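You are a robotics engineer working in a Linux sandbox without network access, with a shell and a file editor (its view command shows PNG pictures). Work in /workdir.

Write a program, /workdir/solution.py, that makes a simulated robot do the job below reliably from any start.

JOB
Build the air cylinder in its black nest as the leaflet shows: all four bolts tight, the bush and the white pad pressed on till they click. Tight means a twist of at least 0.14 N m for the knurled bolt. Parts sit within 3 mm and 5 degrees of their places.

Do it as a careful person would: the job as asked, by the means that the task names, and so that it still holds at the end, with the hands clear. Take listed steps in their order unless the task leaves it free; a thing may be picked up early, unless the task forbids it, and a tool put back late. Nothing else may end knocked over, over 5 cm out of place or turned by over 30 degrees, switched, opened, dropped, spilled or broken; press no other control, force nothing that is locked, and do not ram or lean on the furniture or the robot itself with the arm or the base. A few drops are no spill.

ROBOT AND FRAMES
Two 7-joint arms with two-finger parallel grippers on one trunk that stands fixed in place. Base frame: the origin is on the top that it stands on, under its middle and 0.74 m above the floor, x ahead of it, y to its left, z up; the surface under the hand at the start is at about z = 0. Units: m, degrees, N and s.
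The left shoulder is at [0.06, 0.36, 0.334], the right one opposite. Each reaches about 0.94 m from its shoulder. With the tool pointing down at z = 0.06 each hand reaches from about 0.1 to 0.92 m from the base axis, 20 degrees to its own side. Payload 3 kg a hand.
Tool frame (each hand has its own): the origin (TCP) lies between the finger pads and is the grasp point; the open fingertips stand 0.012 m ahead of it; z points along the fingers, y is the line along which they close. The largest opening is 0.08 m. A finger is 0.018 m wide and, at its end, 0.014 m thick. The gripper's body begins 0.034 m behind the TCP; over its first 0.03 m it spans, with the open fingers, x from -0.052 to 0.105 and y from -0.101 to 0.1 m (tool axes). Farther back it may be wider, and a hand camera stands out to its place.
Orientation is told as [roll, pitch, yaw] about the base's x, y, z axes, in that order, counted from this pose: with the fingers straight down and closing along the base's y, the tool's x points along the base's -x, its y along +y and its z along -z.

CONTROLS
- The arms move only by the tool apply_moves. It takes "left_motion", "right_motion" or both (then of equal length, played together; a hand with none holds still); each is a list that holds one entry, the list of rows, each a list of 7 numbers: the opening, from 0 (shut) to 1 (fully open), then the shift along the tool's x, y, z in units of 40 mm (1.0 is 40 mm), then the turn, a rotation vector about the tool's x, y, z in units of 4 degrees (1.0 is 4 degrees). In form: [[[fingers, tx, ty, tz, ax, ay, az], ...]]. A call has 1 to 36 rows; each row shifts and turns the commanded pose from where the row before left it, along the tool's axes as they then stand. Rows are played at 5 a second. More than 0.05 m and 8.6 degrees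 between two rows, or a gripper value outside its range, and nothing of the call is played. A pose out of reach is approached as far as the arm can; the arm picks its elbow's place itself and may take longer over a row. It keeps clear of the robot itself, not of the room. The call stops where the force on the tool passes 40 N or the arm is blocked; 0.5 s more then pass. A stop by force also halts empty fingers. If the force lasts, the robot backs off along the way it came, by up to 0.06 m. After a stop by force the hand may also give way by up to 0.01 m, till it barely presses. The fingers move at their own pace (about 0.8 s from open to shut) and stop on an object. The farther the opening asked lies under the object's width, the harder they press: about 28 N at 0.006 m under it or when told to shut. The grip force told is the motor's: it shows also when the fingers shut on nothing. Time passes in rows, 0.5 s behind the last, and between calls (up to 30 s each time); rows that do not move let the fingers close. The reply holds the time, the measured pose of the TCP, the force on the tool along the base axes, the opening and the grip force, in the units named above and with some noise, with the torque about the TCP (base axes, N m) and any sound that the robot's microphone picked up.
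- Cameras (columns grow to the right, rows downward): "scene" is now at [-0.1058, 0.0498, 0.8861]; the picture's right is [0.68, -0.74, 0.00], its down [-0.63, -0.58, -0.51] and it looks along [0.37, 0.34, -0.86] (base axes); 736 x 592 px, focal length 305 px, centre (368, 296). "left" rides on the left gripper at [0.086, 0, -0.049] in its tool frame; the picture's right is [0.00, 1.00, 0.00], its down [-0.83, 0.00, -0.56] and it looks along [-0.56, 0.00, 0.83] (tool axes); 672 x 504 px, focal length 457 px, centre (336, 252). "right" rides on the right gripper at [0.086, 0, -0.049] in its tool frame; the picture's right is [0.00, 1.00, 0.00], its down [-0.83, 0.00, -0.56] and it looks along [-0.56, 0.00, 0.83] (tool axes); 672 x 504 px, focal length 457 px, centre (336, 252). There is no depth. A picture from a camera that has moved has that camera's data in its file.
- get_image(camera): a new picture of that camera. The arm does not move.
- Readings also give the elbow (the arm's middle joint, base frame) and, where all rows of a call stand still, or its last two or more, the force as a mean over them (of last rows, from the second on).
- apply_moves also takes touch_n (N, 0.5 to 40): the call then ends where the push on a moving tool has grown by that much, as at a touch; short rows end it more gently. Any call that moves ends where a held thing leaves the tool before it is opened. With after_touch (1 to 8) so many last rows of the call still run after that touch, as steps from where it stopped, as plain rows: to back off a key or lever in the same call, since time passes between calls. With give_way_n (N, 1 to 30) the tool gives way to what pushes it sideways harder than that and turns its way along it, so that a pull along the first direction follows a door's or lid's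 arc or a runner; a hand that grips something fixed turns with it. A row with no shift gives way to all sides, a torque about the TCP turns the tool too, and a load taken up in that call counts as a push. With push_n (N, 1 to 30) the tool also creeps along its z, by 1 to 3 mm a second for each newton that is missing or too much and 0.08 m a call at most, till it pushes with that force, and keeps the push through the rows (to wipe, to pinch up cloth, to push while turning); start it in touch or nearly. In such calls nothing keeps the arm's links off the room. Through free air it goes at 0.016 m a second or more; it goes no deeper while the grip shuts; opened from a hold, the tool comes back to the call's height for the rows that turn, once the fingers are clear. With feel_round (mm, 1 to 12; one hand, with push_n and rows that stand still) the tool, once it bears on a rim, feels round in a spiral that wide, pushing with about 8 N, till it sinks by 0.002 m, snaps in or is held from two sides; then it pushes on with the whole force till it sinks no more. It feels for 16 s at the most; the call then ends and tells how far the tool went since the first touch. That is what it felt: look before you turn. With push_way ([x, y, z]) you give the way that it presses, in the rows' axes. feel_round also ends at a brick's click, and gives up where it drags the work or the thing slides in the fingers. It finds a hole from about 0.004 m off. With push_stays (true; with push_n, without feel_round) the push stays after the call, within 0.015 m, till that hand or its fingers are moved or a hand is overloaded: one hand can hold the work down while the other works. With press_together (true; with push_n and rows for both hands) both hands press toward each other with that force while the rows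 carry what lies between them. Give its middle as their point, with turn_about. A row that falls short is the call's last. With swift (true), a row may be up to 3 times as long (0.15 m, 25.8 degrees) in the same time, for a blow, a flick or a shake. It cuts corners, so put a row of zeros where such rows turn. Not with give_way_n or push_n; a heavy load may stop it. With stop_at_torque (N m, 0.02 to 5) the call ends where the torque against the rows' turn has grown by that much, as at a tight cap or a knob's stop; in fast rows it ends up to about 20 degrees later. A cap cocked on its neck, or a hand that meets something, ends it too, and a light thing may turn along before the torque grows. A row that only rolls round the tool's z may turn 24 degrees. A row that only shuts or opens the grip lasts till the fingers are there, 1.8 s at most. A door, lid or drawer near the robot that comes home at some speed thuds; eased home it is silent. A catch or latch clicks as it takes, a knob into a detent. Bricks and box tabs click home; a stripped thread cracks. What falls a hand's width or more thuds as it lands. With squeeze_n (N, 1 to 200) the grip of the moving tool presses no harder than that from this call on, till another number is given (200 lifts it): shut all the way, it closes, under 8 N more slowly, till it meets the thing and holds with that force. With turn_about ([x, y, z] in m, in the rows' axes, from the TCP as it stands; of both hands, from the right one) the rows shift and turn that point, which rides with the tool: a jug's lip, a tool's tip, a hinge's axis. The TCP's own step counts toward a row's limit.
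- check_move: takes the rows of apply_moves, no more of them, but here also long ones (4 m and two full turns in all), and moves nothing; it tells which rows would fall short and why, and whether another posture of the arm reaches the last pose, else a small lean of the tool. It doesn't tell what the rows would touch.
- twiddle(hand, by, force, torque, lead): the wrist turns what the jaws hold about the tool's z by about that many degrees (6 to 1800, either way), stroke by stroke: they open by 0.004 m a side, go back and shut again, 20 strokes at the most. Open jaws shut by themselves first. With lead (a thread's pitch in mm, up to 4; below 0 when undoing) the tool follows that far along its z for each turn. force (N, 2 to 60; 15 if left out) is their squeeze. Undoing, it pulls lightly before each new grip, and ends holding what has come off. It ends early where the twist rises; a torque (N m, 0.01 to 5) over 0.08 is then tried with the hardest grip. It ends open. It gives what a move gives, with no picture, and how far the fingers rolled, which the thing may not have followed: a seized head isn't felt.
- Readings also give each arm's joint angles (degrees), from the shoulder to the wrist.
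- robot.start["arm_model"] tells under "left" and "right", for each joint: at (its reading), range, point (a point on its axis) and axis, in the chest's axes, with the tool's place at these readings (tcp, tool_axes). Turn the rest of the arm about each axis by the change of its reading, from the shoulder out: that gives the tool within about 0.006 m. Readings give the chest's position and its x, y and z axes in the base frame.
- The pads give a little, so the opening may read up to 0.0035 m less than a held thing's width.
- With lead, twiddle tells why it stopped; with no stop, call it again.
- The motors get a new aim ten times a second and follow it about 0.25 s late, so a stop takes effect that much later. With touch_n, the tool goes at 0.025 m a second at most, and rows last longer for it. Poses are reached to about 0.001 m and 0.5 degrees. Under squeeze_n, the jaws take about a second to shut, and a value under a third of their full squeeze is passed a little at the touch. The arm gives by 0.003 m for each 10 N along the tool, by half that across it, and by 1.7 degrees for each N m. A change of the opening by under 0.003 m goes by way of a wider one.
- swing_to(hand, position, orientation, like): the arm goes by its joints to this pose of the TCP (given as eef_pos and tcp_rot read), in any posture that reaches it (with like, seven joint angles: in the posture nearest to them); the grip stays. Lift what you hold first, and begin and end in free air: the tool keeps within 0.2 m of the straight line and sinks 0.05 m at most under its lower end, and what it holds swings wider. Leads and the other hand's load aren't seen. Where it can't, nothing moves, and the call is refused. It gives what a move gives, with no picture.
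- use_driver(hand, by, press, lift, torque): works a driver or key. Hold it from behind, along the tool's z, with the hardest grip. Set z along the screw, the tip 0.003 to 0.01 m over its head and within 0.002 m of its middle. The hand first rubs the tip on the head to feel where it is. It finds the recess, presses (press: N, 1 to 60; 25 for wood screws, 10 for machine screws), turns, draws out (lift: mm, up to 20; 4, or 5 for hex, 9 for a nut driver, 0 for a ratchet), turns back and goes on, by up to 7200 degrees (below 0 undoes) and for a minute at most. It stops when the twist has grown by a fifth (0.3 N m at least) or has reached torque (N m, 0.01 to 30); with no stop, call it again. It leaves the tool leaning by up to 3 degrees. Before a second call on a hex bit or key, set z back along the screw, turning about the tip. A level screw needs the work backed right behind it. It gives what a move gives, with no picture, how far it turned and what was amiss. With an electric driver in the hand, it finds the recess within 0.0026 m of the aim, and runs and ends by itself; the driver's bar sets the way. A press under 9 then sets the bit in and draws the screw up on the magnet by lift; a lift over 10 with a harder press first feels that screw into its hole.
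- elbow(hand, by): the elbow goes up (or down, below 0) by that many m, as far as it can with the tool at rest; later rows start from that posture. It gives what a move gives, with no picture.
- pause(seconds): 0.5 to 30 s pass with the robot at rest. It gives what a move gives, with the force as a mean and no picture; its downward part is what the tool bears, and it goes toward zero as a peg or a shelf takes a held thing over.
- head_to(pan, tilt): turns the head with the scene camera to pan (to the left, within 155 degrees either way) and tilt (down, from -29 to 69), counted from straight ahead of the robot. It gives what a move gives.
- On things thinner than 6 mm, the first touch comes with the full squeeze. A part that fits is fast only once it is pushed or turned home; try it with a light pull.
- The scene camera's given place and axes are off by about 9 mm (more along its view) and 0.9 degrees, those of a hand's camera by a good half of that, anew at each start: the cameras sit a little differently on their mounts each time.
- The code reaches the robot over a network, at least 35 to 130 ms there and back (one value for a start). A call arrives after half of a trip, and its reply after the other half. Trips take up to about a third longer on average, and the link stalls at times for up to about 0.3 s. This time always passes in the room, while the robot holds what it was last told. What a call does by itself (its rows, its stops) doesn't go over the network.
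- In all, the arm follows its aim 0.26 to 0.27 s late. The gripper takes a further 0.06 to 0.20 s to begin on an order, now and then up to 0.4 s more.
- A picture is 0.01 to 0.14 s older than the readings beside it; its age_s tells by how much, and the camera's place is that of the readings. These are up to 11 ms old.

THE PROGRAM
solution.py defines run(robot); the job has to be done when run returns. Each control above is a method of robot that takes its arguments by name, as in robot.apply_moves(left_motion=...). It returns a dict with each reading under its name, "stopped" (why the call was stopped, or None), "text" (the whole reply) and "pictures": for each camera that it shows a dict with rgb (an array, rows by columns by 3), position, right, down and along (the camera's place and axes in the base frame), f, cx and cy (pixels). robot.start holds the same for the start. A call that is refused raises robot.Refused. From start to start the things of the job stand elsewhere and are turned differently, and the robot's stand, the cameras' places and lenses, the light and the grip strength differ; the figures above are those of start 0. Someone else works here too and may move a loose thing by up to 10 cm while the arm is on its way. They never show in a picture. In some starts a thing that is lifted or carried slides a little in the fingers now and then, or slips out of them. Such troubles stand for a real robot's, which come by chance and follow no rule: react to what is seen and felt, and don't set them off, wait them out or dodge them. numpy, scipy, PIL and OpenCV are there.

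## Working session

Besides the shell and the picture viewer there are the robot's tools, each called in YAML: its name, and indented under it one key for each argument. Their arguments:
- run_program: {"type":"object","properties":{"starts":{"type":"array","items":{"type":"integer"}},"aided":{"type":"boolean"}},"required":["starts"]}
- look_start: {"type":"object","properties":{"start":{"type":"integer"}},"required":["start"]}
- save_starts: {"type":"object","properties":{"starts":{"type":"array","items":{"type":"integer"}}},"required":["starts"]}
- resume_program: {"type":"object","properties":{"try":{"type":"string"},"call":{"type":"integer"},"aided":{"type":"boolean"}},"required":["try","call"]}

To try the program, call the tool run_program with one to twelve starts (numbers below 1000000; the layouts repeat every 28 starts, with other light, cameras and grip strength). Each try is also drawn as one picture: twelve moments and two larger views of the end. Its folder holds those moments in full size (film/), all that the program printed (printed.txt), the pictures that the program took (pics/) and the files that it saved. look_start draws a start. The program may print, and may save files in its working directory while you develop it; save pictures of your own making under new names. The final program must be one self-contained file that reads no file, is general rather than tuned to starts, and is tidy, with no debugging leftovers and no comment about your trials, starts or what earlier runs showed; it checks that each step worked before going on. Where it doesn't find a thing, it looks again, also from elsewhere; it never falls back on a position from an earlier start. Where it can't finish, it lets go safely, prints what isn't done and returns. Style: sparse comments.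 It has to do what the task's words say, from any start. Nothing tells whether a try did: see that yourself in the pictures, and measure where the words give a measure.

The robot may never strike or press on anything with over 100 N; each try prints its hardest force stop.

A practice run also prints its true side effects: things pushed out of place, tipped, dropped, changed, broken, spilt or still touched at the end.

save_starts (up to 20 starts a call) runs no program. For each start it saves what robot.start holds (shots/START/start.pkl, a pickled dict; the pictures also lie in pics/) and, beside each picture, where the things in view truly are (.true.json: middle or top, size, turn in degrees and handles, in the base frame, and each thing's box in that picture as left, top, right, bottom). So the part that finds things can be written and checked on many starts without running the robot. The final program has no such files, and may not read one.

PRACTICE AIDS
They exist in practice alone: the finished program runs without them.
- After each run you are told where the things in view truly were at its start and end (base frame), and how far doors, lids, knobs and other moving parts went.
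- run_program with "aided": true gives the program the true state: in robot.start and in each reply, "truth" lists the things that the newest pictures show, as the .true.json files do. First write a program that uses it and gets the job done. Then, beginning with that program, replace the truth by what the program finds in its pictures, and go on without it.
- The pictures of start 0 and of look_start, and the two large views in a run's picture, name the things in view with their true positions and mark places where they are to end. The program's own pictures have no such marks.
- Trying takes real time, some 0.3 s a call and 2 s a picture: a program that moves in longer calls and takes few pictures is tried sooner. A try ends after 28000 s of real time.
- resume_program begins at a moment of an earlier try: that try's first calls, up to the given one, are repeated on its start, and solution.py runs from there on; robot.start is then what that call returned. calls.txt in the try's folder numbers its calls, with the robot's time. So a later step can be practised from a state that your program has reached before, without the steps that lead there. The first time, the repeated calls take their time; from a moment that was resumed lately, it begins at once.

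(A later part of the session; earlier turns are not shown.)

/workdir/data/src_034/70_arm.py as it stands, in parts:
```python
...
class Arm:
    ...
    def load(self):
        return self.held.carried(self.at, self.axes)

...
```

```bash
cd /workdir; ls runs/034_start279; grep -n "stop_at_torque" runs/034_start279/calls.txt | wc -l; sed -n '1,3p' runs/034_start279/calls.txt | cut -c1-300; grep -n "stop_at_torque" runs/034_start279/calls.txt | head -3 | cut -c1-400; cat src/70_arm.py; diff -r data/src_033 src
```

```text
calls.txt
film
film.png
pics
printed.txt
solution.py
0
1 1.6 s apply_moves
2 3.4 s apply_moves
3 5.3 s swing_to
# ---------------------------------------------------------------- driving an arm

def levelled(hand, axis, q):
    """Postures near the given ones in which an axis of the tool frame stands upright."""
    for _ in range(3):
        at, axes = tool_pose(hand, q)
        q = followed(hand, q, [at], [turned(np.degrees(np.cross(axes @ axis, UP))) @ axes])[0]
    return q


def paced(hand, leg, gently):
    """Every so many of a fine row of postures, up to the last."""
    travel = norm(np.diff(link_frames(hand, leg)[0], axis=0))
    turn = np.abs(np.diff(leg, axis=0)).max(1) / (25 if gently else 45)
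    way = np.cumsum(np.max([travel[:, 3] / 0.07, travel[:, 7] / 0.06 * gently, turn], 0))
    return leg[1:][np.searchsorted(way, np.linspace(0, way[-1], int(way[-1]) + 2)[1:])]


class Arm:
    """One arm with its gripper and camera. The readings are shared with the other arm."""

    def __init__(self, robot, hand, readings):
        self.robot, self.hand, self.readings = robot, hand, readings
        self.opening, self.held, self.held_width, self.clicked = FULL_OPENING, None, 0.0, False
        self.aim, self.aim_axes, self.clear_height = self.at, self.axes, 0.0
        self.lens, self.bias = np.zeros(6), []
        self.goal, self.shunned = self.q, []

    @property
    def q(self):
        return vec(self.readings[self.hand + "_joint angles"])

    @property
    def at(self):
        return vec(self.readings[self.hand + "_eef_pos"])

    @property
    def axes(self):
        return Rotation.from_euler("xyz", self.readings[self.hand + "_tcp_rot"], degrees=True).as_matrix() @ DOWN

    @property
    def width(self):
        return self.readings[self.hand + "_width"]

    @property
    def touched(self):
        return bool(self.readings["stopped"])

    @property
    def load(self):
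        return self.held.carried(self.at, self.axes)

    def balls(self):
        return np.c_[arm_balls(self.hand, self.q), ARM_R]

    def call(self, control, **arguments):
        reply = getattr(self.robot, control)(**arguments)
        self.readings.update(reply)
        heard = str(reply.get("heard"))
        clicks = heard.count("snap") + heard.count("click")
        self.clicked |= clicks > 0
        self.readings["catches"] += clicks - heard.count("pop")
        if reply.get("stopped") or "push_n" in arguments:
            self.aim = self.at
            if not {"touch_n", "push_n"} & arguments.keys() or norm(turn_of(self.axes.T @ self.aim_axes)) > 1.5:
                self.aim_axes = self.axes
        if self.held and self.width < self.held_width - 3.5 * MM:
            self.aim, self.aim_axes = self.at, self.axes
            raise Dropped(f"the {self.held.kind} has left the fingers")
        return reply

    def play(self, rows, **options):
        """Rows of an opening, a shift and a turn. Tells whether they ran to their end."""
        rows = np.array(rows) / vec(FULL_OPENING, [0.04] * 3, [4] * 3)
        return not self.call("apply_moves", **{self.hand + "_motion": [rows.tolist()]}, **options)["stopped"]

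    def go(self, at, axes=None, speed=0.1, **options):
        """Straight to a pose; tells whether the way was free."""
        axes = self.aim_axes if axes is None else axes
        shift, turn = (at - self.aim) @ self.aim_axes, turn_of(self.aim_axes.T @ axes)
        count = min(int(max(norm(shift) / speed * 5, norm(turn) / 6)) + 1, 36)
        self.aim, self.aim_axes = at, axes
        free = self.play([vec(self.opening, shift @ turned(turn * k / count) / count, turn / count)
                          for k in range(count)], **options)
        if norm(self.at - self.aim) > (4 * MM if "touch_n" in options else 0.012):
            self.aim, self.aim_axes, free = self.at, self.axes, False
        return free

    def fall_short(self):
        self.aim, self.aim_axes = self.at, self.axes
        self.shunned.append(self.goal)
        raise Trouble(f"the {self.hand} arm cannot get where it should")

    def rise(self, **options):
        """Back up to where the last swing ended."""
        return self.aim[2] >= self.clear_height or self.go(vec(self.aim[:2], self.clear_height), **options)

    def push(self, force, seconds=1.0, **options):
        way = (-UP @ self.aim_axes).tolist()
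        self.play([vec(self.opening, np.zeros(6))] * int(5 * seconds), push_n=force, push_way=way, **options)

    def grip(self, opening):
        if min(opening, FULL_OPENING) != self.opening:
            self.opening = min(opening, FULL_OPENING)
            self.play([vec(self.opening, np.zeros(6))] * 2)

    def stroke(self, about, sweep, pace, torque, count=1):
        """Turns what stands between the fingers clockwise about an upright line, from one side of the present
        pose to the other. Tells how far, and whether the twist reached that torque."""
        at, axes, wide = self.aim, self.aim_axes, self.opening
        play = partial(self.play, turn_about=((about - at) * (1, 1, 0) @ axes).tolist(), swift=pace > 8)

        def rows(opening, angle=0):
            steps = int(np.ceil(abs(angle) / (pace if angle > 0 else max(pace, 8)))) or 1
            return [vec(opening, -axes[2] * angle / steps * 0.005 * MM, -axes[2] * angle / steps)] * steps

        def regrip(angle):
            return rows(wide) + rows(wide, -angle) + rows(wide) + rows(0)

        play(regrip(sweep)[1:])
        if play(rows(0, 2 * sweep) + (regrip(2 * sweep) + rows(0, 2 * sweep)) * (count - 1), stop_at_torque=torque):
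            play(rows(wide) + rows(wide, -sweep))
            return 2 * sweep * count, False
        angle = sweep - turn_of(self.axes @ axes.T)[2]
        self.play(rows(wide) * 2)
        self.go(at, axes)
        return angle, True

    def swing(self, goal, room):
        """By a clear path of short joint moves to a posture. It plans anew where the arm strays from the path."""
        self.goal, self.clear_height = goal, 0.0
        for last in (False, False, True):
            if all(self.stride(q) < 0.02 or last for q in self.route(goal, room)):
                break
        self.clear_height = self.aim[2]

    def route(self, goal, room):
        """Postures on the way to a goal. A part is carried in small steps, and level if that can be done."""
        fingers = [[0, side * (self.width / 2 + 9 * MM), z, 14 * MM] for side in (1, -1) for z in (0, -0.02)]
        balls = np.vstack([PALM * vec(SIDE[self.hand], 1), fingers] + ([self.held.balls()[::2]] if self.held else []))

        def spare(q):
            q = mended(q)
            centres = placed(balls, *tool_pose(self.hand, q))
            own = norm(centres[..., None, :] - arm_balls(self.hand, q)[:, None, UPPER_BALLS]) - BALL_R[UPPER_BALLS]
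            near = np.minimum(centres[..., 2], own.min(-1)) - balls[:, 3]
            gap = np.minimum(room.gap(centres, balls[:, 3]), near.min(-1))
            return np.minimum(room.spare(self.hand, q), (gap - margin) * 0.015 / margin) - (joint_room(q) < -2)

        ways = [(np.array, 0.035, 0), (np.array, 0.022, 200), (np.array, 0.012, 900)]
        if self.held and not self.load.is_fallen and not self.held.carried(*tool_pose(self.hand, goal)).is_fallen:
            ways = [(partial(levelled, self.hand, self.held.axis), margin, 0) for margin in (0.035, 0.02)] + ways
        for mended, margin, tries in ways:
            if path := find_path(self.hand, self.q, goal, spare, tries):
                legs = [mended(between(start, node, 0.5)) for start, node in zip([self.q, *path], path)]
                if max(np.abs(np.diff(leg, axis=0)).max() for leg in legs) < 2:
                    return [q for leg in legs for q in paced(self.hand, leg, bool(self.held))][:-1] + [goal]
        return self.fall_short()

    def stride(self, q, halvings=2):
        """To a posture nearby; tells how far the links end from it.

        What the robot refuses is done in halves, and at last in a straight line."""
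        at, axes = tool_pose(self.hand, q)
        angles = Rotation.from_matrix(axes @ DOWN).as_euler("xyz", degrees=True)
        try:
            if not self.call("swing_to", hand=self.hand, position=at.tolist(), orientation=angles.tolist(),
                             like=q.tolist())["stopped"]:
                self.aim, self.aim_axes = at, axes
        except self.robot.Refused:
            for half in ((self.q + q) / 2, q) if halvings else ():
                self.stride(half, halvings - 1)
            if not halvings:
                self.go(at, axes)
        if norm(self.at - at) > 0.012:
            self.fall_short()
        return norm(arm_balls(self.hand, self.q) - arm_balls(self.hand, q))[np.nonzero(BALL_LINK > 2)].max()

    def picture(self, others):
        self.call("pause", seconds=0.5)
        picture = self.call("get_image", camera=self.hand)["pictures"][self.hand]
        self.bias.append(picture["position"] - self.at - self.axes @ CAMERA_AT)
        picture = dict(picture, position=picture["position"] - np.median(self.bias, 0))
        return View(picture, self.lens, self.width, np.vstack([others, self.balls()[:len(BALL_R)]]))


diff -r data/src_033/30_shapes.py src/30_shapes.py
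166a167,169
>     def rolls(self, way):
>         return self.is_fallen and not self.is_low and abs(np.cross(unit(way), self.axis)[2]) > 0.3
> 
diff -r data/src_033/40_view.py src/40_view.py
13a14
>     "mirroring": ((-0.52, -0.13), (-0.12, 0.6), (-1.3, 3)),
diff -r data/src_033/50_find.py src/50_find.py
90a91,94
>         def shares(name):
>             slabs = [colour_share(views, name, slab, [*room.leaflets, *alike]) for slab in batches(self.points, 24)]
>             return ndimage.gaussian_filter(np.concatenate(slabs) ** 2, 0.8)
> 
96,97c100
<         slabs = [colour_share(views, colour, slab, [*room.leaflets, *alike]) for slab in batches(self.points, 24)]
<         self.share = ndimage.gaussian_filter(np.concatenate(slabs) ** 2, 0.8)
---
>         self.share = shares(colour)
100a104,105
>         if kind in ("piston", "barrel"):
>             self.share = np.maximum(self.share, 0.7 * shares("mirroring"))
209c214,215
<     found = [(thing, weight) for thing, weight in found if not thing.clashes(others)]
---
>     found = [(thing, weight) for thing, weight in found
>              if not thing.clashes(others) and block_gaps(ARM_FEET, thing.middle).min() > -5 * MM]
diff -r data/src_033/60_plan.py src/60_plan.py
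14a15
> SLIDE_LENGTHS = (0.22, 0.16, 0.1, 0.06, 0.03)
52a54,55
>         if not self.is_thin or abs(tilt - 90) > 10:
>             return []
87c90
<     """Across the part, or at a higher cost, from end to end."""
---
>     """Across the part; at a higher cost, from end to end, or with the palm aslant to pass over the bolt block."""
97a101,103
>     for roll, flip in itertools.product((10, -10), (0, 180)) if kind == "bolt" else ():
>         (_, head, width), axes = holds[0], turned(vec(roll, 0, 0)) @ tool_axes(flip)
>         found.append(replace(grip_at(part, head + 2.5 * MM * axes[:, 2], axes, 3, width), play=8 * MM))
110c116
<     """Holds that do for drawing a part along: a pinch at any angle, or a corner of the shut fingers on its top."""
---
>     """Holds that do for drawing a part along: a pinch at any angle, or the shut fingers' lowest point on its top."""
120c126
<         for roll in (8, -8, 16, -16, 22, -22) if top[2] - part.floor < 0.04 else ():
---
>         for roll in (0, 8, -8, 16, -16, 22, -22) if top[2] - part.floor < 0.04 else ():
122c128,130
<             yield Grip(part.in_tool(top + rolled @ (FINGER_END * np.sign(rolled[2])), rolled), 0, 4 + abs(roll) / 20, 0)
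---
>             for aside in [0] if pitch else (0, 6, -6):
>                 at = top + rolled @ (FINGER_END * np.sign(rolled[2].round(3)) + vec(aside * MM, 0, 0))
>                 yield Grip(part.in_tool(at, rolled), 0, 4 + abs(roll) / 20 + abs(aside) / 6, 0)
269,271c277
<         approaches = [grip, *grip.sideways] if part.is_low or part.is_fallen else [grip]
<         if grip.is_thin and abs(part.tilt - 90) < 10:
<             approaches += grip.skewed(round(part.tilt))
---
>         approaches = [grip, *grip.sideways, *grip.skewed(round(part.tilt))] if part.is_low or part.is_fallen else [grip]
312c318
<         """Short ways along the table to where a part can be taken."""
---
>         """Free ways along the table, first the short ones that lead into the open without rolling."""
314c320
<         slides = [length * rz(angle)[0] for length in (0.16, 0.1, 0.06, 0.03) for angle in range(0, 360, 15)]
---
>         slides = np.vstack([length * rz(part.yaw + np.arange(0, 360, 15))[..., 0] for length in SLIDE_LENGTHS])
316,319c322,334
<         rolling = norm(np.cross(unit(np.array(slides)), part.axis))
<         for k in np.argsort(0.2 * norm(slides) + 0.1 * rolling - np.minimum(gaps[:, -1], 0.055)):
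<             if gaps[k].min() >= min(gaps[k, 0], 5 * MM) and self.is_handy(part.shifted(slides[k]), 6):
<                 yield slides[k]
---
>         rolling = norm(np.cross(unit(slides), part.axis))
>         order = np.argsort(0.2 * norm(slides) + 0.1 * rolling - np.minimum(gaps[:, -1], 0.055))
>         return [slides[k] for k in order if gaps[k].min() >= min(gaps[k, 0], 5 * MM) - 2 * MM * part.is_fallen]
> 
>     def escapes(self, part):
>         """Slides to where a part is handy, then to where it can be taken at all; at last, their beginnings."""
>         slides, found = self.slides(part), {}
>         for is_good in partial(self.is_handy, limit=6), lambda moved: any(self.lifts(moved, 9)):
>             for k, slide in enumerate(slides):
>                 if k not in found and len(found) < 16 and is_good(part.shifted(slide)):
>                     yield found.setdefault(k, slide)
>             slides = slides[:16]
>         yield from (0.04 * unit(slide) for slide in found.values() if norm(slide) > 0.05)
327c342,343
<         best = self.cheapest(((hold.hand, hold.grip, replace(hold.site, slide=slide)) for hold in holds), 12)
---
>         best = self.cheapest(((hold.hand, hold.grip, replace(hold.site, slide=slide)) for hold in holds
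>                               if hold.grip.opening or not hold.site.thing.rolls(slide)), 12)
diff -r data/src_033/80_job.py src/80_job.py
307c307
<             for slide in itertools.islice(ways.slides(part), 16):
---
>             for slide in ways.escapes(part):
378a379
>         start = arm.at
386,387c387,391
<             arm.go(arm.aim + stance.site.slide, speed=0.02, push_n=4, push_way=(-arm.aim_axes[2]).tolist())
<         part.at = part.at + stance.site.slide
---
>             height, count = arm.at[2], int(norm(stance.site.slide) / 0.025) + 1
>             for at in np.linspace(arm.aim, arm.aim + stance.site.slide, count + 1)[1:]:
>                 if arm.at[2] > height - 4 * MM:
>                     arm.go(vec(at[:2], arm.aim[2]), speed=0.02, push_n=4, push_way=(-arm.aim_axes[2]).tolist())
>         part.at = part.at + (arm.at - start) * (1, 1, 0)
```

View /workdir/runs/034_start279/film.png

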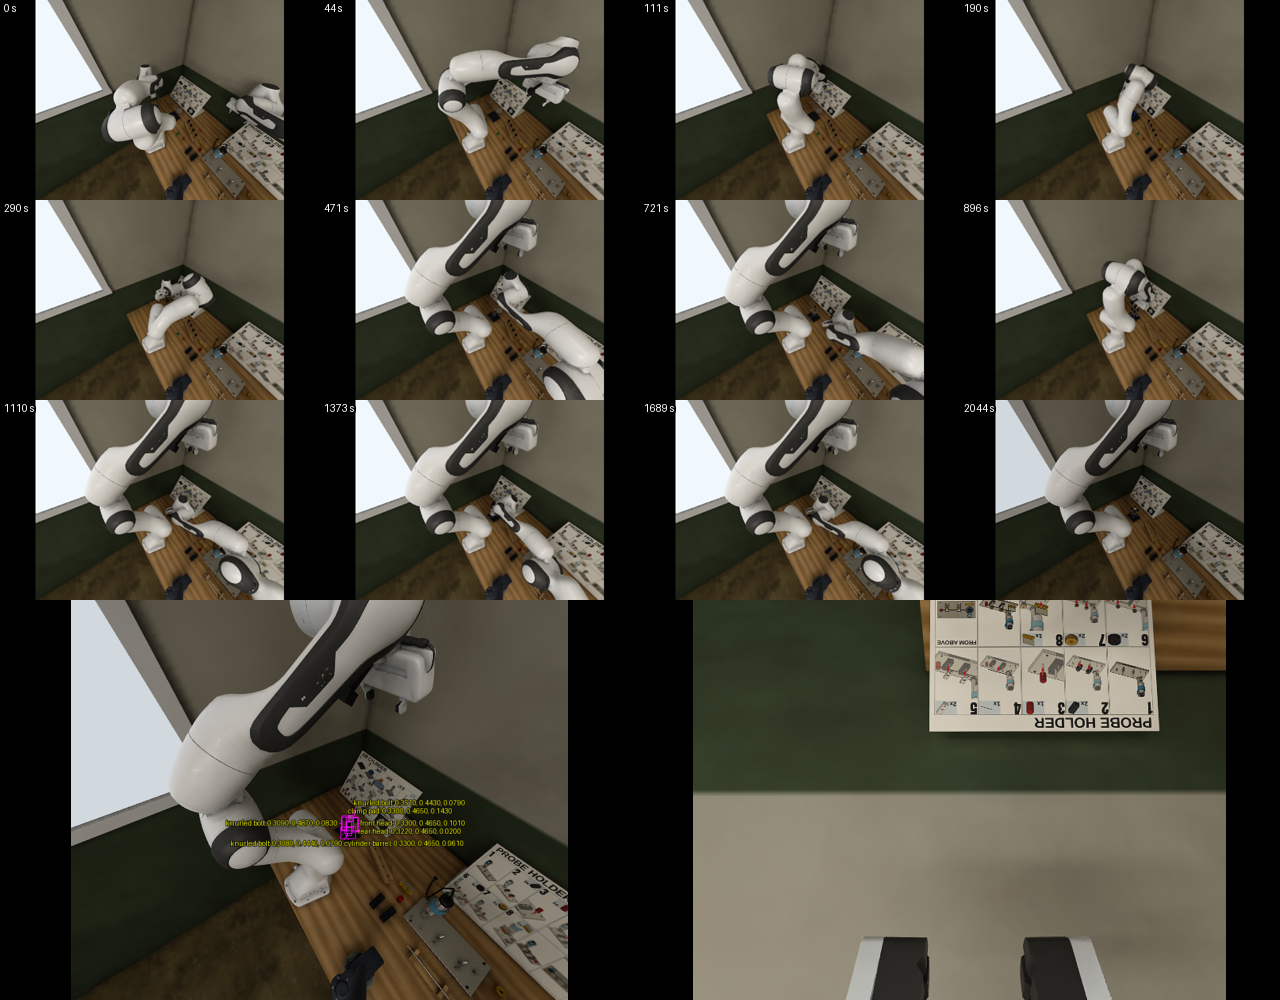

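```bash
cd /workdir; diff data/final_v1.py data/final_v2.py | grep -v -E "^[0-9]" | head -330 | cut -c1-140 | grep -n -E "sweep|stroke|twist|TWIST|strain|crowding|followed|middle|tighten|run_down" ; ls runs | grep -E "start(22[3-6]|25[1-4]|19[5-8])$"; ls runs/034_start279/pics | tail -40 | tr '\n' ' '; cat $(ls runs/034_start279/pics/*.json | tail -1)
```

```text
30:>         mask = view.open_pixels(norm(thing.middle - eye) + thing.size, fingers=thing.kind == "pads")
44:>              if not thing.clashes(others) and block_gaps(ARM_FEET, thing.middle).min() > -5 * MM]
98:<         pushed = site.thing.middle * (1, 1, 0) - grip.held.middle[1] * axes[:, 0, :, 1]
104:>         cost += crowding(room.including(site.work).gap(pushed, 0) + SHAFT_SLACK * grip.is_thin, SHAFT_SLACK)
144:<         cost = strain(q) + room.dislike(q) + crowding(room.spare(hand, q), 0.02) + norm(q - self.arms[hand].q) / 90
146:>         cost = strain(q) + room.dislike(hand, q) + crowding(room.spare(hand, q), 0.02)
154:>             if contrast > most and room.gap(found.middle[None], 0) > 0:
028_start198
029_start224
029_start225
029_start226
030_start252
030_start253
030_start254
615_left.json 615_left.png 621_left.json 621_left.png 627_left.json 627_left.png 631_left.json 631_left.png 642_left.json 642_left.png 646_left.json 646_left.png 650_left.json 650_left.png 656_left.json 656_left.png 665_left.json 665_left.png 669_left.json 669_left.png 679_left.json 679_left.png 683_left.json 683_left.png 735_right.json 735_right.png 819_right.json 819_right.png 886_right.json 886_right.png 922_left.json 922_left.png 936_left.json 936_left.png 960_right.json 960_right.png 972_right.json 972_right.png 984_right.json 984_right.png {"position": [0.333, 0.3888, 0.1707], "right": [-0.9696, -0.2447, -0.0008], "down":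 [-0.084, 0.3298, 0.9403], "along": [-0.2298, 0.9118, -0.3405], "f": 457.4, "cx": 336.0, "cy": 252.0, "age_s": 0.03}
```

```bash
cd /workdir; cat > /tmp/seg.py <<'E'
import sys,glob,json,numpy as np
for r in sys.argv[1:]:
    L=[l.split() for l in open(f'runs/{r}/calls.txt')]
    J=sorted(glob.glob(f'runs/{r}/pics/*.json'))
    gi=[i for i,l in enumerate(L) if l[3]=='get_image']
    print(r,len(J),len(gi))
    J=J[-len(gi):] if len(J)>=len(gi) else [None]*(len(gi)-len(J))+J
    for k,i in enumerate(gi):
        n=0
        while i+1+n<len(L) and L[i+1+n][3]=='apply_moves': n+=1
        if k>=len(gi)-34 and J[k]:
            j=json.load(open(J[k]))
            print(' ',L[i][0],L[i][1],n,J[k].split('/')[-1],np.round(j['position'],3),np.round(j['right'],2),np.round(j['along'],2))
E
python /tmp/seg.py 034_start279 034_start280 034_start282 030_start252 030_start254
```

```text
034_start279 123 120
  632 874.4 33 503_right.json [0.331 0.466 0.312] [ 0.87 -0.5   0.  ] [-0.   -0.01 -1.  ]
  681 1000.0 77 517_left.json [0.29  0.227 0.272] [ 0.92  0.38 -0.  ] [ 0.1  -0.26 -0.96]
  762 1173.2 62 521_left.json [0.29  0.228 0.227] [ 0.92  0.38 -0.  ] [ 0.1  -0.26 -0.96]
  827 1344.9 19 527_left.json [0.291 0.228 0.27 ] [ 0.92  0.38 -0.  ] [ 0.1  -0.26 -0.96]
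  862 1419.4 11 537_left.json [0.292 0.462 0.374] [-0.38  0.93  0.  ] [ 0.26  0.11 -0.96]
  876 1440.3 8 541_left.json [0.29  0.462 0.314] [-0.38  0.93 -0.  ] [ 0.27  0.11 -0.96]
  899 1475.0 8 552_left.json [0.29  0.461 0.371] [-0.38  0.93  0.01] [ 0.26  0.11 -0.96]
  911 1493.7 8 564_right.json [0.307 0.162 0.217] [-0.92  0.38  0.  ] [ 0.3   0.73 -0.61]
  923 1510.8 8 569_right.json [0.307 0.162 0.174] [-0.92  0.38  0.  ] [ 0.3   0.73 -0.61]
  946 1544.5 8 575_right.json [0.308 0.162 0.217] [-0.92  0.38  0.  ] [ 0.3   0.73 -0.61]
  969 1578.9 8 582_right.json [0.309 0.346 0.323] [-1.    0.01  0.  ] [ 0.    0.79 -0.61]
  981 1597.5 8 586_right.json [0.309 0.345 0.262] [-1.    0.01  0.  ] [ 0.    0.79 -0.61]
  992 1613.3 8 596_right.json [0.309 0.345 0.317] [-1.    0.01  0.  ] [ 0.    0.79 -0.61]
  1015 1647.0 8 611_left.json [0.299 0.313 0.271] [ 0.26  0.97 -0.  ] [ 0.27 -0.07 -0.96]
  1038 1679.8 8 615_left.json [0.297 0.312 0.229] [ 0.26  0.97 -0.  ] [ 0.27 -0.07 -0.96]
  1050 1697.9 8 621_left.json [0.298 0.312 0.271] [ 0.26  0.97 -0.  ] [ 0.27 -0.07 -0.96]
  1061 1713.7 8 627_left.json [0.288 0.436 0.376] [-0.12  0.99 -0.  ] [ 0.28  0.03 -0.96]
  1084 1746.8 8 631_left.json [0.287 0.435 0.315] [-0.12  0.99 -0.  ] [ 0.28  0.03 -0.96]
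  1107 1778.3 8 642_left.json [0.287 0.434 0.373] [-0.12  0.99 -0.  ] [ 0.28  0.03 -0.96]
  1120 1796.9 8 646_left.json [0.284 0.245 0.278] [ 0.61  0.79 -0.  ] [ 0.14 -0.11 -0.98]
  1145 1833.5 19 650_left.json [0.286 0.247 0.235] [ 0.61  0.79 -0.  ] [ 0.14 -0.11 -0.98]
  1180 1902.1 8 656_left.json [0.285 0.246 0.279] [ 0.61  0.79 -0.  ] [ 0.14 -0.11 -0.98]
  1225 1962.0 2 665_left.json [0.254 0.471 0.383] [-0.25  0.97 -0.  ] [ 0.17  0.04 -0.98]
  1229 1967.2 4 669_left.json [0.254 0.471 0.322] [-0.25  0.97 -0.  ] [ 0.17  0.04 -0.98]
  1235 1974.0 0 679_left.json [0.254 0.472 0.38 ] [-0.25  0.97 -0.  ] [ 0.17  0.04 -0.98]
  1244 1982.9 2 683_left.json [0.312 0.449 0.265] [-0.7   0.72  0.  ] [ 0.13  0.12 -0.98]
  1248 1987.5 6 735_right.json [0.28  0.347 0.204] [-0.96  0.27 -0.  ] [ 0.22  0.76 -0.61]
  1256 1995.8 0 819_right.json [0.394 0.35  0.194] [-0.91 -0.41 -0.  ] [-0.35  0.78 -0.53]
  1261 2004.6 2 886_right.json [0.352 0.393 0.173] [-0.91 -0.41  0.  ] [-0.39  0.86 -0.34]
  1265 2009.7 4 922_left.json [0.312 0.448 0.265] [-0.7   0.72 -0.  ] [ 0.13  0.12 -0.98]
  1271 2016.6 0 936_left.json [0.293 0.46  0.254] [-0.41  0.91 -0.  ] [ 0.25  0.11 -0.96]
  1279 2024.4 2 960_right.json [0.282 0.349 0.2  ] [-0.96  0.27  0.  ] [ 0.21  0.76 -0.61]
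  1283 2028.2 6 972_right.json [0.392 0.352 0.19 ] [-0.91 -0.41  0.  ] [-0.35  0.78 -0.52]
  1291 2037.3 0 984_right.json [0.333 0.389 0.171] [-0.97 -0.24 -0.  ] [-0.23  0.91 -0.34]
034_start280 129 126
  824 1307.8 16 482_left.json [0.535 0.196 0.297] [-0. -1.  0.] [-0.44 -0.   -0.9 ]
  856 1373.1 11 488_left.json [0.341 0.238 0.272] [ 0.69  0.73 -0.  ] [ 0.2  -0.19 -0.96]
  870 1393.9 8 493_left.json [0.341 0.237 0.228] [ 0.69  0.73 -0.  ] [ 0.2  -0.19 -0.96]
  893 1432.9 8 499_left.json [0.341 0.238 0.271] [ 0.69  0.73 -0.  ] [ 0.2  -0.19 -0.96]
  905 1452.9 8 508_left.json [0.292 0.462 0.374] [-0.38  0.92 -0.  ] [ 0.26  0.1  -0.96]
  930 1490.9 28 512_left.json [0.29  0.462 0.313] [-0.38  0.92 -0.01] [ 0.28  0.1  -0.95]
  974 1581.4 28 523_left.json [0.29  0.462 0.37 ] [-0.38  0.92 -0.01] [ 0.28  0.1  -0.95]
  1016 1665.4 28 535_right.json [0.352 0.144 0.218] [-0.97  0.26 -0.  ] [ 0.2   0.76 -0.62]
  1061 1757.0 8 540_right.json [0.352 0.145 0.174] [-0.97  0.26 -0.  ] [ 0.2   0.76 -0.62]
  1084 1791.1 8 546_right.json [0.352 0.144 0.218] [-0.97  0.26 -0.  ] [ 0.2   0.76 -0.62]
  1107 1825.0 8 555_right.json [0.322 0.345 0.322] [-0.99 -0.13 -0.  ] [-0.1   0.78 -0.61]
  1119 1843.1 8 559_right.json [0.322 0.346 0.262] [-0.99 -0.13  0.  ] [-0.1   0.78 -0.62]
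  1130 1860.5 8 570_right.json [0.32  0.346 0.316] [-0.99 -0.13  0.  ] [-0.1   0.78 -0.61]
  1153 1893.9 8 574_right.json [0.32  0.236 0.207] [-0.92  0.38  0.  ] [ 0.32  0.79 -0.53]
  1176 1927.1 8 578_right.json [0.319 0.234 0.163] [-0.92  0.38  0.  ] [ 0.32  0.79 -0.53]
  1188 1946.6 8 584_right.json [0.319 0.235 0.207] [-0.92  0.38 -0.  ] [ 0.32  0.79 -0.53]
  1199 1964.6 8 593_right.json [0.352 0.343 0.312] [-1. -0.  0.] [-0.    0.85 -0.53]
  1222 1997.0 8 598_right.json [0.352 0.342 0.252] [-1. -0.  0.] [-0.    0.85 -0.53]
  1245 2029.8 8 608_right.json [0.35  0.342 0.305] [-1. -0. -0.] [-0.    0.85 -0.52]
  1257 2048.8 8 623_left.json [0.315 0.305 0.278] [ 0.38  0.92 -0.  ] [ 0.16 -0.07 -0.98]
  1268 2064.6 8 628_left.json [0.316 0.305 0.234] [ 0.38  0.92 -0.  ] [ 0.16 -0.07 -0.98]
  1321 2136.9 2 634_left.json [0.314 0.306 0.278] [ 0.38  0.92 -0.  ] [ 0.16 -0.07 -0.98]
  1325 2142.0 4 641_left.json [0.253 0.472 0.383] [-0.26  0.97 -0.  ] [ 0.17  0.04 -0.98]
  1331 2149.0 0 645_left.json [0.255 0.471 0.321] [-0.26  0.97  0.  ] [ 0.17  0.05 -0.98]
  1343 2159.9 2 655_left.json [0.255 0.472 0.38 ] [-0.26  0.97  0.  ] [ 0.17  0.05 -0.98]
  1347 2163.9 3 660_left.json [0.312 0.447 0.264] [-0.7   0.71 -0.  ] [ 0.13  0.12 -0.98]
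  1352 2168.0 5 711_right.json [0.282 0.347 0.204] [-0.96  0.26  0.  ] [ 0.21  0.76 -0.61]
  1359 2179.0 0 797_right.json [0.393 0.351 0.194] [-0.91 -0.41 -0.  ] [-0.35  0.77 -0.53]
  1365 2188.6 2 885_right.json [0.351 0.393 0.172] [-0.91 -0.42  0.  ] [-0.39  0.86 -0.34]
  1369 2193.3 4 918_left.json [0.311 0.446 0.264] [-0.7   0.72 -0.  ] [ 0.13  0.13 -0.98]
  1375 2200.0 0 932_left.json [0.292 0.458 0.254] [-0.42  0.91  0.  ] [ 0.25  0.12 -0.96]
  1385 2210.0 2 956_right.json [0.282 0.347 0.201] [-0.96  0.27 -0.  ] [ 0.21  0.76 -0.61]
  1389 2213.9 6 968_right.json [0.392 0.352 0.19 ] [-0.91 -0.41  0.  ] [-0.35  0.77 -0.52]
  1397 2222.8 0 993_left.json [0.406 0.459 0.181] [-0.27 -0.96 -0.  ] [-0.87  0.24 -0.43]
034_start282 123 120
  623 888.2 74 453_left.json [0.402 0.262 0.271] [0.71 0.71 0.  ] [ 0.2  -0.2  -0.96]
  702 1064.7 62 457_left.json [0.403 0.262 0.228] [ 0.71  0.71 -0.  ] [ 0.2  -0.2  -0.96]
  767 1245.7 16 463_left.json [0.403 0.262 0.272] [ 0.71  0.71 -0.  ] [ 0.2  -0.2  -0.96]
  799 1309.0 11 473_left.json [0.289 0.469 0.374] [-0.26  0.96  0.  ] [ 0.27  0.07 -0.96]
  813 1329.4 8 477_left.json [0.289 0.468 0.312] [-0.26  0.96  0.01] [ 0.27  0.08 -0.96]
  836 1364.8 8 487_left.json [0.291 0.469 0.37 ] [-0.26  0.96  0.01] [ 0.28  0.08 -0.96]
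  860 1399.6 8 500_right.json [0.396 0.199 0.218] [-0.99  0.13 -0.  ] [ 0.1   0.78 -0.61]
  875 1424.2 28 504_right.json [0.398 0.2   0.175] [-0.99  0.13 -0.  ] [ 0.1   0.78 -0.61]
  920 1518.6 8 511_right.json [0.398 0.2   0.22 ] [-0.99  0.13 -0.  ] [ 0.1   0.78 -0.61]
  943 1551.7 8 520_right.json [0.323 0.344 0.323] [-0.99 -0.14 -0.  ] [-0.11  0.78 -0.61]
  966 1585.4 8 524_right.json [0.324 0.344 0.26 ] [-0.99 -0.14 -0.  ] [-0.11  0.78 -0.61]
  979 1605.2 8 534_right.json [0.323 0.345 0.316] [-0.99 -0.14  0.  ] [-0.11  0.78 -0.62]
  991 1622.0 8 550_left.json [0.368 0.282 0.272] [ 0.38  0.92 -0.  ] [ 0.26 -0.11 -0.96]
  1014 1654.1 8 554_left.json [0.368 0.282 0.228] [ 0.38  0.92 -0.  ] [ 0.26 -0.11 -0.96]
  1037 1686.9 8 560_left.json [0.368 0.281 0.271] [ 0.38  0.92 -0.  ] [ 0.26 -0.11 -0.96]
  1049 1706.0 8 568_left.json [0.288 0.433 0.376] [-0.14  0.99  0.  ] [ 0.28  0.04 -0.96]
  1060 1721.3 8 573_left.json [0.288 0.433 0.313] [-0.14  0.99 -0.  ] [ 0.27  0.03 -0.96]
  1083 1755.4 8 583_left.json [0.287 0.432 0.372] [-0.14  0.99 -0.  ] [ 0.27  0.04 -0.96]
  1106 1789.6 8 587_left.json [0.334 0.348 0.278] [ 0.13  0.99 -0.  ] [ 0.18 -0.03 -0.98]
  1130 1824.3 8 591_left.json [0.335 0.348 0.234] [ 0.13  0.99 -0.  ] [ 0.18 -0.03 -0.98]
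  1154 1859.3 8 598_left.json [0.334 0.346 0.278] [ 0.13  0.99 -0.  ] [ 0.18 -0.03 -0.98]
  1209 1942.7 2 605_left.json [0.253 0.47  0.383] [-0.26  0.97 -0.  ] [ 0.17  0.04 -0.98]
  1213 1948.7 4 609_left.json [0.255 0.469 0.319] [-0.26  0.96  0.  ] [ 0.17  0.05 -0.98]
  1219 1955.2 0 619_left.json [0.255 0.469 0.38 ] [-0.26  0.97  0.  ] [ 0.16  0.05 -0.99]
  1229 1966.3 2 623_left.json [0.306 0.454 0.264] [-0.57  0.82 -0.  ] [ 0.15  0.1  -0.98]
  1233 1970.2 3 675_right.json [0.283 0.346 0.204] [-0.97  0.26  0.  ] [ 0.2   0.76 -0.61]
  1238 1974.5 5 758_right.json [0.41  0.358 0.184] [-0.82 -0.57  0.  ] [-0.52  0.74 -0.43]
  1245 1985.2 1 826_right.json [0.352 0.392 0.173] [-0.9  -0.43 -0.  ] [-0.4   0.85 -0.34]
  1263 2011.0 2 859_left.json [0.306 0.454 0.265] [-0.57  0.82  0.  ] [ 0.14  0.1  -0.98]
  1267 2015.8 4 873_left.json [0.293 0.459 0.254] [-0.42  0.91 -0.  ] [ 0.25  0.12 -0.96]
  1273 2022.5 0 897_right.json [0.283 0.348 0.201] [-0.97  0.26 -0.  ] [ 0.21  0.76 -0.61]
  1279 2027.9 2 921_left.json [0.308 0.464 0.267] [ 0.42  0.91 -0.  ] [ 0.06 -0.03 -1.  ]
  1283 2031.7 6 936_left.json [0.407 0.46  0.181] [-0.26 -0.97  0.  ] [-0.87  0.23 -0.43]
  1291 2039.9 0 983_right.json [0.334 0.388 0.17 ] [-0.97 -0.25 -0.  ] [-0.24  0.91 -0.34]
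030_start252 115 112
  540 774.8 8 457_left.json [0.271 0.44  0.252] [-0.38  0.93 -0.  ] [ 0.26  0.1  -0.96]
  550 792.8 0 466_left.json [0.271 0.439 0.277] [-0.38  0.93 -0.  ] [ 0.26  0.11 -0.96]
  554 800.4 2 470_left.json [0.329 0.464 0.312] [-0.87  0.5   0.  ] [ 0.    0.01 -1.  ]
  558 805.7 4 475_left.json [0.338 0.234 0.271] [ 0.61  0.79 -0.  ] [ 0.22 -0.17 -0.96]
  564 813.4 0 479_left.json [0.338 0.235 0.229] [ 0.61  0.79 -0.  ] [ 0.22 -0.17 -0.96]
  572 821.7 2 485_left.json [0.339 0.235 0.271] [ 0.61  0.79 -0.  ] [ 0.22 -0.17 -0.96]
  576 827.3 8 494_left.json [0.29  0.461 0.374] [-0.38  0.92 -0.  ] [ 0.26  0.1  -0.96]
  586 845.4 0 498_left.json [0.288 0.461 0.318] [-0.38  0.92  0.  ] [ 0.27  0.12 -0.95]
  590 851.0 33 509_left.json [0.288 0.46  0.37 ] [-0.38  0.92  0.  ] [ 0.28  0.12 -0.95]
  639 977.3 74 521_right.json [0.342 0.188 0.218] [-0.96  0.26  0.  ] [ 0.21  0.76 -0.61]
  718 1161.7 64 525_right.json [0.342 0.187 0.174] [-0.96  0.26  0.  ] [ 0.21  0.76 -0.61]
  804 1392.8 41 531_right.json [0.343 0.187 0.218] [-0.97  0.26  0.  ] [ 0.21  0.76 -0.61]
  855 1517.5 34 538_right.json [0.308 0.344 0.323] [-1.  0.  0.] [ 0.    0.79 -0.61]
  892 1576.0 8 542_right.json [0.308 0.343 0.262] [-1.  0.  0.] [ 0.    0.79 -0.61]
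  915 1613.0 11 553_right.json [0.308 0.343 0.316] [-1.  0.  0.] [-0.    0.79 -0.61]
  942 1662.2 8 568_left.json [0.327 0.279 0.271] [ 0.61  0.79 -0.  ] [ 0.22 -0.17 -0.96]
  966 1702.0 8 572_left.json [0.326 0.279 0.227] [ 0.61  0.79 -0.  ] [ 0.22 -0.17 -0.96]
  989 1738.0 8 579_left.json [0.326 0.279 0.271] [ 0.61  0.79 -0.  ] [ 0.22 -0.17 -0.96]
  1004 1763.8 0 586_left.json [0.287 0.435 0.376] [-0.13  0.99  0.  ] [ 0.28  0.04 -0.96]
  1007 1768.6 0 590_left.json [0.285 0.434 0.318] [-0.13  0.99 -0.01] [ 0.28  0.03 -0.96]
  1010 1773.4 0 600_left.json [0.286 0.435 0.373] [-0.13  0.99 -0.01] [ 0.28  0.03 -0.96]
  1013 1778.3 0 605_left.json [0.303 0.344 0.278] [0.26 0.97 0.  ] [ 0.17 -0.04 -0.98]
  1016 1783.2 0 609_left.json [0.304 0.343 0.234] [0.26 0.97 0.  ] [ 0.17 -0.04 -0.98]
  1019 1788.1 0 615_left.json [0.303 0.343 0.278] [0.26 0.97 0.  ] [ 0.17 -0.04 -0.98]
  1022 1792.8 0 623_left.json [0.254 0.472 0.383] [-0.26  0.97 -0.  ] [ 0.17  0.04 -0.98]
  1025 1797.5 0 627_left.json [0.253 0.47  0.321] [-0.26  0.97  0.01] [ 0.17  0.05 -0.98]
  1028 1802.3 0 638_left.json [0.253 0.471 0.381] [-0.26  0.97  0.01] [ 0.17  0.05 -0.98]
  1031 1807.2 0 642_left.json [0.306 0.454 0.265] [-0.58  0.82  0.  ] [ 0.14  0.1  -0.98]
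  1034 1812.1 0 693_right.json [0.282 0.346 0.205] [-0.97  0.26 -0.  ] [ 0.21  0.76 -0.61]
  1037 1816.8 0 776_right.json [0.411 0.358 0.172] [-0.82 -0.58  0.  ] [-0.54  0.77 -0.34]
  1040 1821.6 0 865_left.json [0.259 0.557 0.232] [0.82 0.57 0.  ] [ 0.32 -0.46 -0.83]
  1043 1826.2 0 918_left.json [0.306 0.454 0.264] [-0.57  0.82  0.  ] [ 0.15  0.1  -0.98]
  1046 1831.1 0 955_left.json [0.293 0.459 0.255] [-0.42  0.91 -0.  ] [ 0.25  0.12 -0.96]
  1049 1835.7 0 979_right.json [0.284 0.347 0.202] [-0.97  0.26  0.  ] [ 0.2   0.76 -0.61]
030_start254 122 119
  579 814.6 33 448_left.json [0.332 0.464 0.312] [-0.87  0.5   0.  ] [-0.  0. -1.]
  627 941.1 74 461_left.json [0.382 0.303 0.271] [ 0.71  0.71 -0.  ] [ 0.2  -0.2  -0.96]
  706 1115.4 56 465_left.json [0.382 0.303 0.228] [ 0.71  0.71 -0.  ] [ 0.2  -0.2  -0.96]
  784 1325.1 35 471_left.json [0.381 0.302 0.273] [ 0.71  0.71 -0.  ] [ 0.2  -0.2  -0.96]
  829 1432.7 34 480_left.json [0.293 0.461 0.374] [-0.39  0.92 -0.  ] [ 0.26  0.11 -0.96]
  866 1491.1 8 484_left.json [0.293 0.462 0.314] [-0.39  0.92 -0.  ] [ 0.26  0.1  -0.96]
  889 1527.4 8 494_left.json [0.293 0.462 0.371] [-0.39  0.92 -0.  ] [ 0.25  0.1  -0.96]
  913 1565.2 8 507_right.json [0.388 0.138 0.216] [-0.79  0.61 -0.  ] [ 0.48  0.63 -0.61]
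  928 1594.5 14 511_right.json [0.389 0.139 0.174] [-0.79  0.61 -0.  ] [ 0.48  0.63 -0.61]
  949 1637.6 8 517_right.json [0.389 0.138 0.218] [-0.79  0.61 -0.  ] [ 0.48  0.63 -0.61]
  972 1673.7 8 527_right.json [0.309 0.344 0.323] [-1.  0. -0.] [ 0.    0.79 -0.61]
  996 1713.1 8 531_right.json [0.308 0.346 0.261] [-1.    0.   -0.01] [ 0.01  0.79 -0.61]
  1011 1737.5 8 541_right.json [0.308 0.344 0.316] [-1.    0.   -0.01] [ 0.01  0.8  -0.61]
  1026 1763.0 8 557_left.json [0.353 0.33  0.272] [ 0.5   0.87 -0.  ] [ 0.24 -0.14 -0.96]
  1049 1798.5 8 561_left.json [0.353 0.33  0.228] [ 0.5   0.87 -0.  ] [ 0.24 -0.14 -0.96]
  1073 1834.5 8 567_left.json [0.353 0.331 0.272] [ 0.5   0.87 -0.  ] [ 0.24 -0.14 -0.96]
  1088 1859.3 8 574_left.json [0.287 0.434 0.376] [-0.13  0.99  0.  ] [ 0.28  0.04 -0.96]
  1103 1882.3 8 579_left.json [0.287 0.434 0.315] [-0.13  0.99  0.01] [ 0.27  0.04 -0.96]
  1126 1918.3 8 589_left.json [0.288 0.435 0.372] [-0.13  0.99  0.01] [ 0.27  0.04 -0.96]
  1150 1956.6 8 593_left.json [0.334 0.348 0.278] [0.13 0.99 0.  ] [ 0.18 -0.02 -0.98]
  1165 1981.3 8 597_left.json [0.335 0.346 0.234] [ 0.13  0.99 -0.  ] [ 0.18 -0.02 -0.98]
  1188 2017.9 2 604_left.json [0.334 0.345 0.278] [ 0.13  0.99 -0.  ] [ 0.18 -0.02 -0.98]
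  1192 2023.2 4 611_left.json [0.254 0.472 0.383] [-0.26  0.97 -0.  ] [ 0.17  0.04 -0.98]
  1198 2030.8 0 615_left.json [0.254 0.472 0.32 ] [-0.26  0.97 -0.  ] [ 0.17  0.04 -0.98]
  1210 2047.5 2 625_left.json [0.255 0.472 0.381] [-0.26  0.97  0.  ] [ 0.16  0.05 -0.99]
  1214 2051.6 3 629_left.json [0.299 0.449 0.259] [-0.57  0.82  0.  ] [ 0.22  0.16 -0.96]
  1219 2056.3 5 680_right.json [0.282 0.346 0.205] [-0.97  0.25 -0.  ] [ 0.2   0.76 -0.61]
  1226 2066.8 1 762_right.json [0.411 0.36  0.173] [-0.82 -0.58  0.  ] [-0.54  0.77 -0.34]
  1244 2094.8 2 843_left.json [0.247 0.547 0.232] [ 0.71  0.71 -0.  ] [ 0.4  -0.4  -0.83]
  1248 2100.0 4 890_left.json [0.306 0.454 0.265] [-0.58  0.82 -0.  ] [ 0.14  0.1  -0.98]
  1254 2107.2 0 927_left.json [0.292 0.458 0.254] [-0.42  0.91  0.  ] [ 0.25  0.12 -0.96]
  1260 2113.0 2 951_right.json [0.284 0.347 0.201] [-0.97  0.26  0.  ] [ 0.2   0.76 -0.61]
  1264 2117.2 6 975_left.json [0.306 0.465 0.267] [0.42 0.91 0.  ] [ 0.07 -0.03 -1.  ]
  1272 2126.6 0 991_left.json [0.407 0.461 0.181] [-0.25 -0.97 -0.  ] [-0.87  0.23 -0.43]
```

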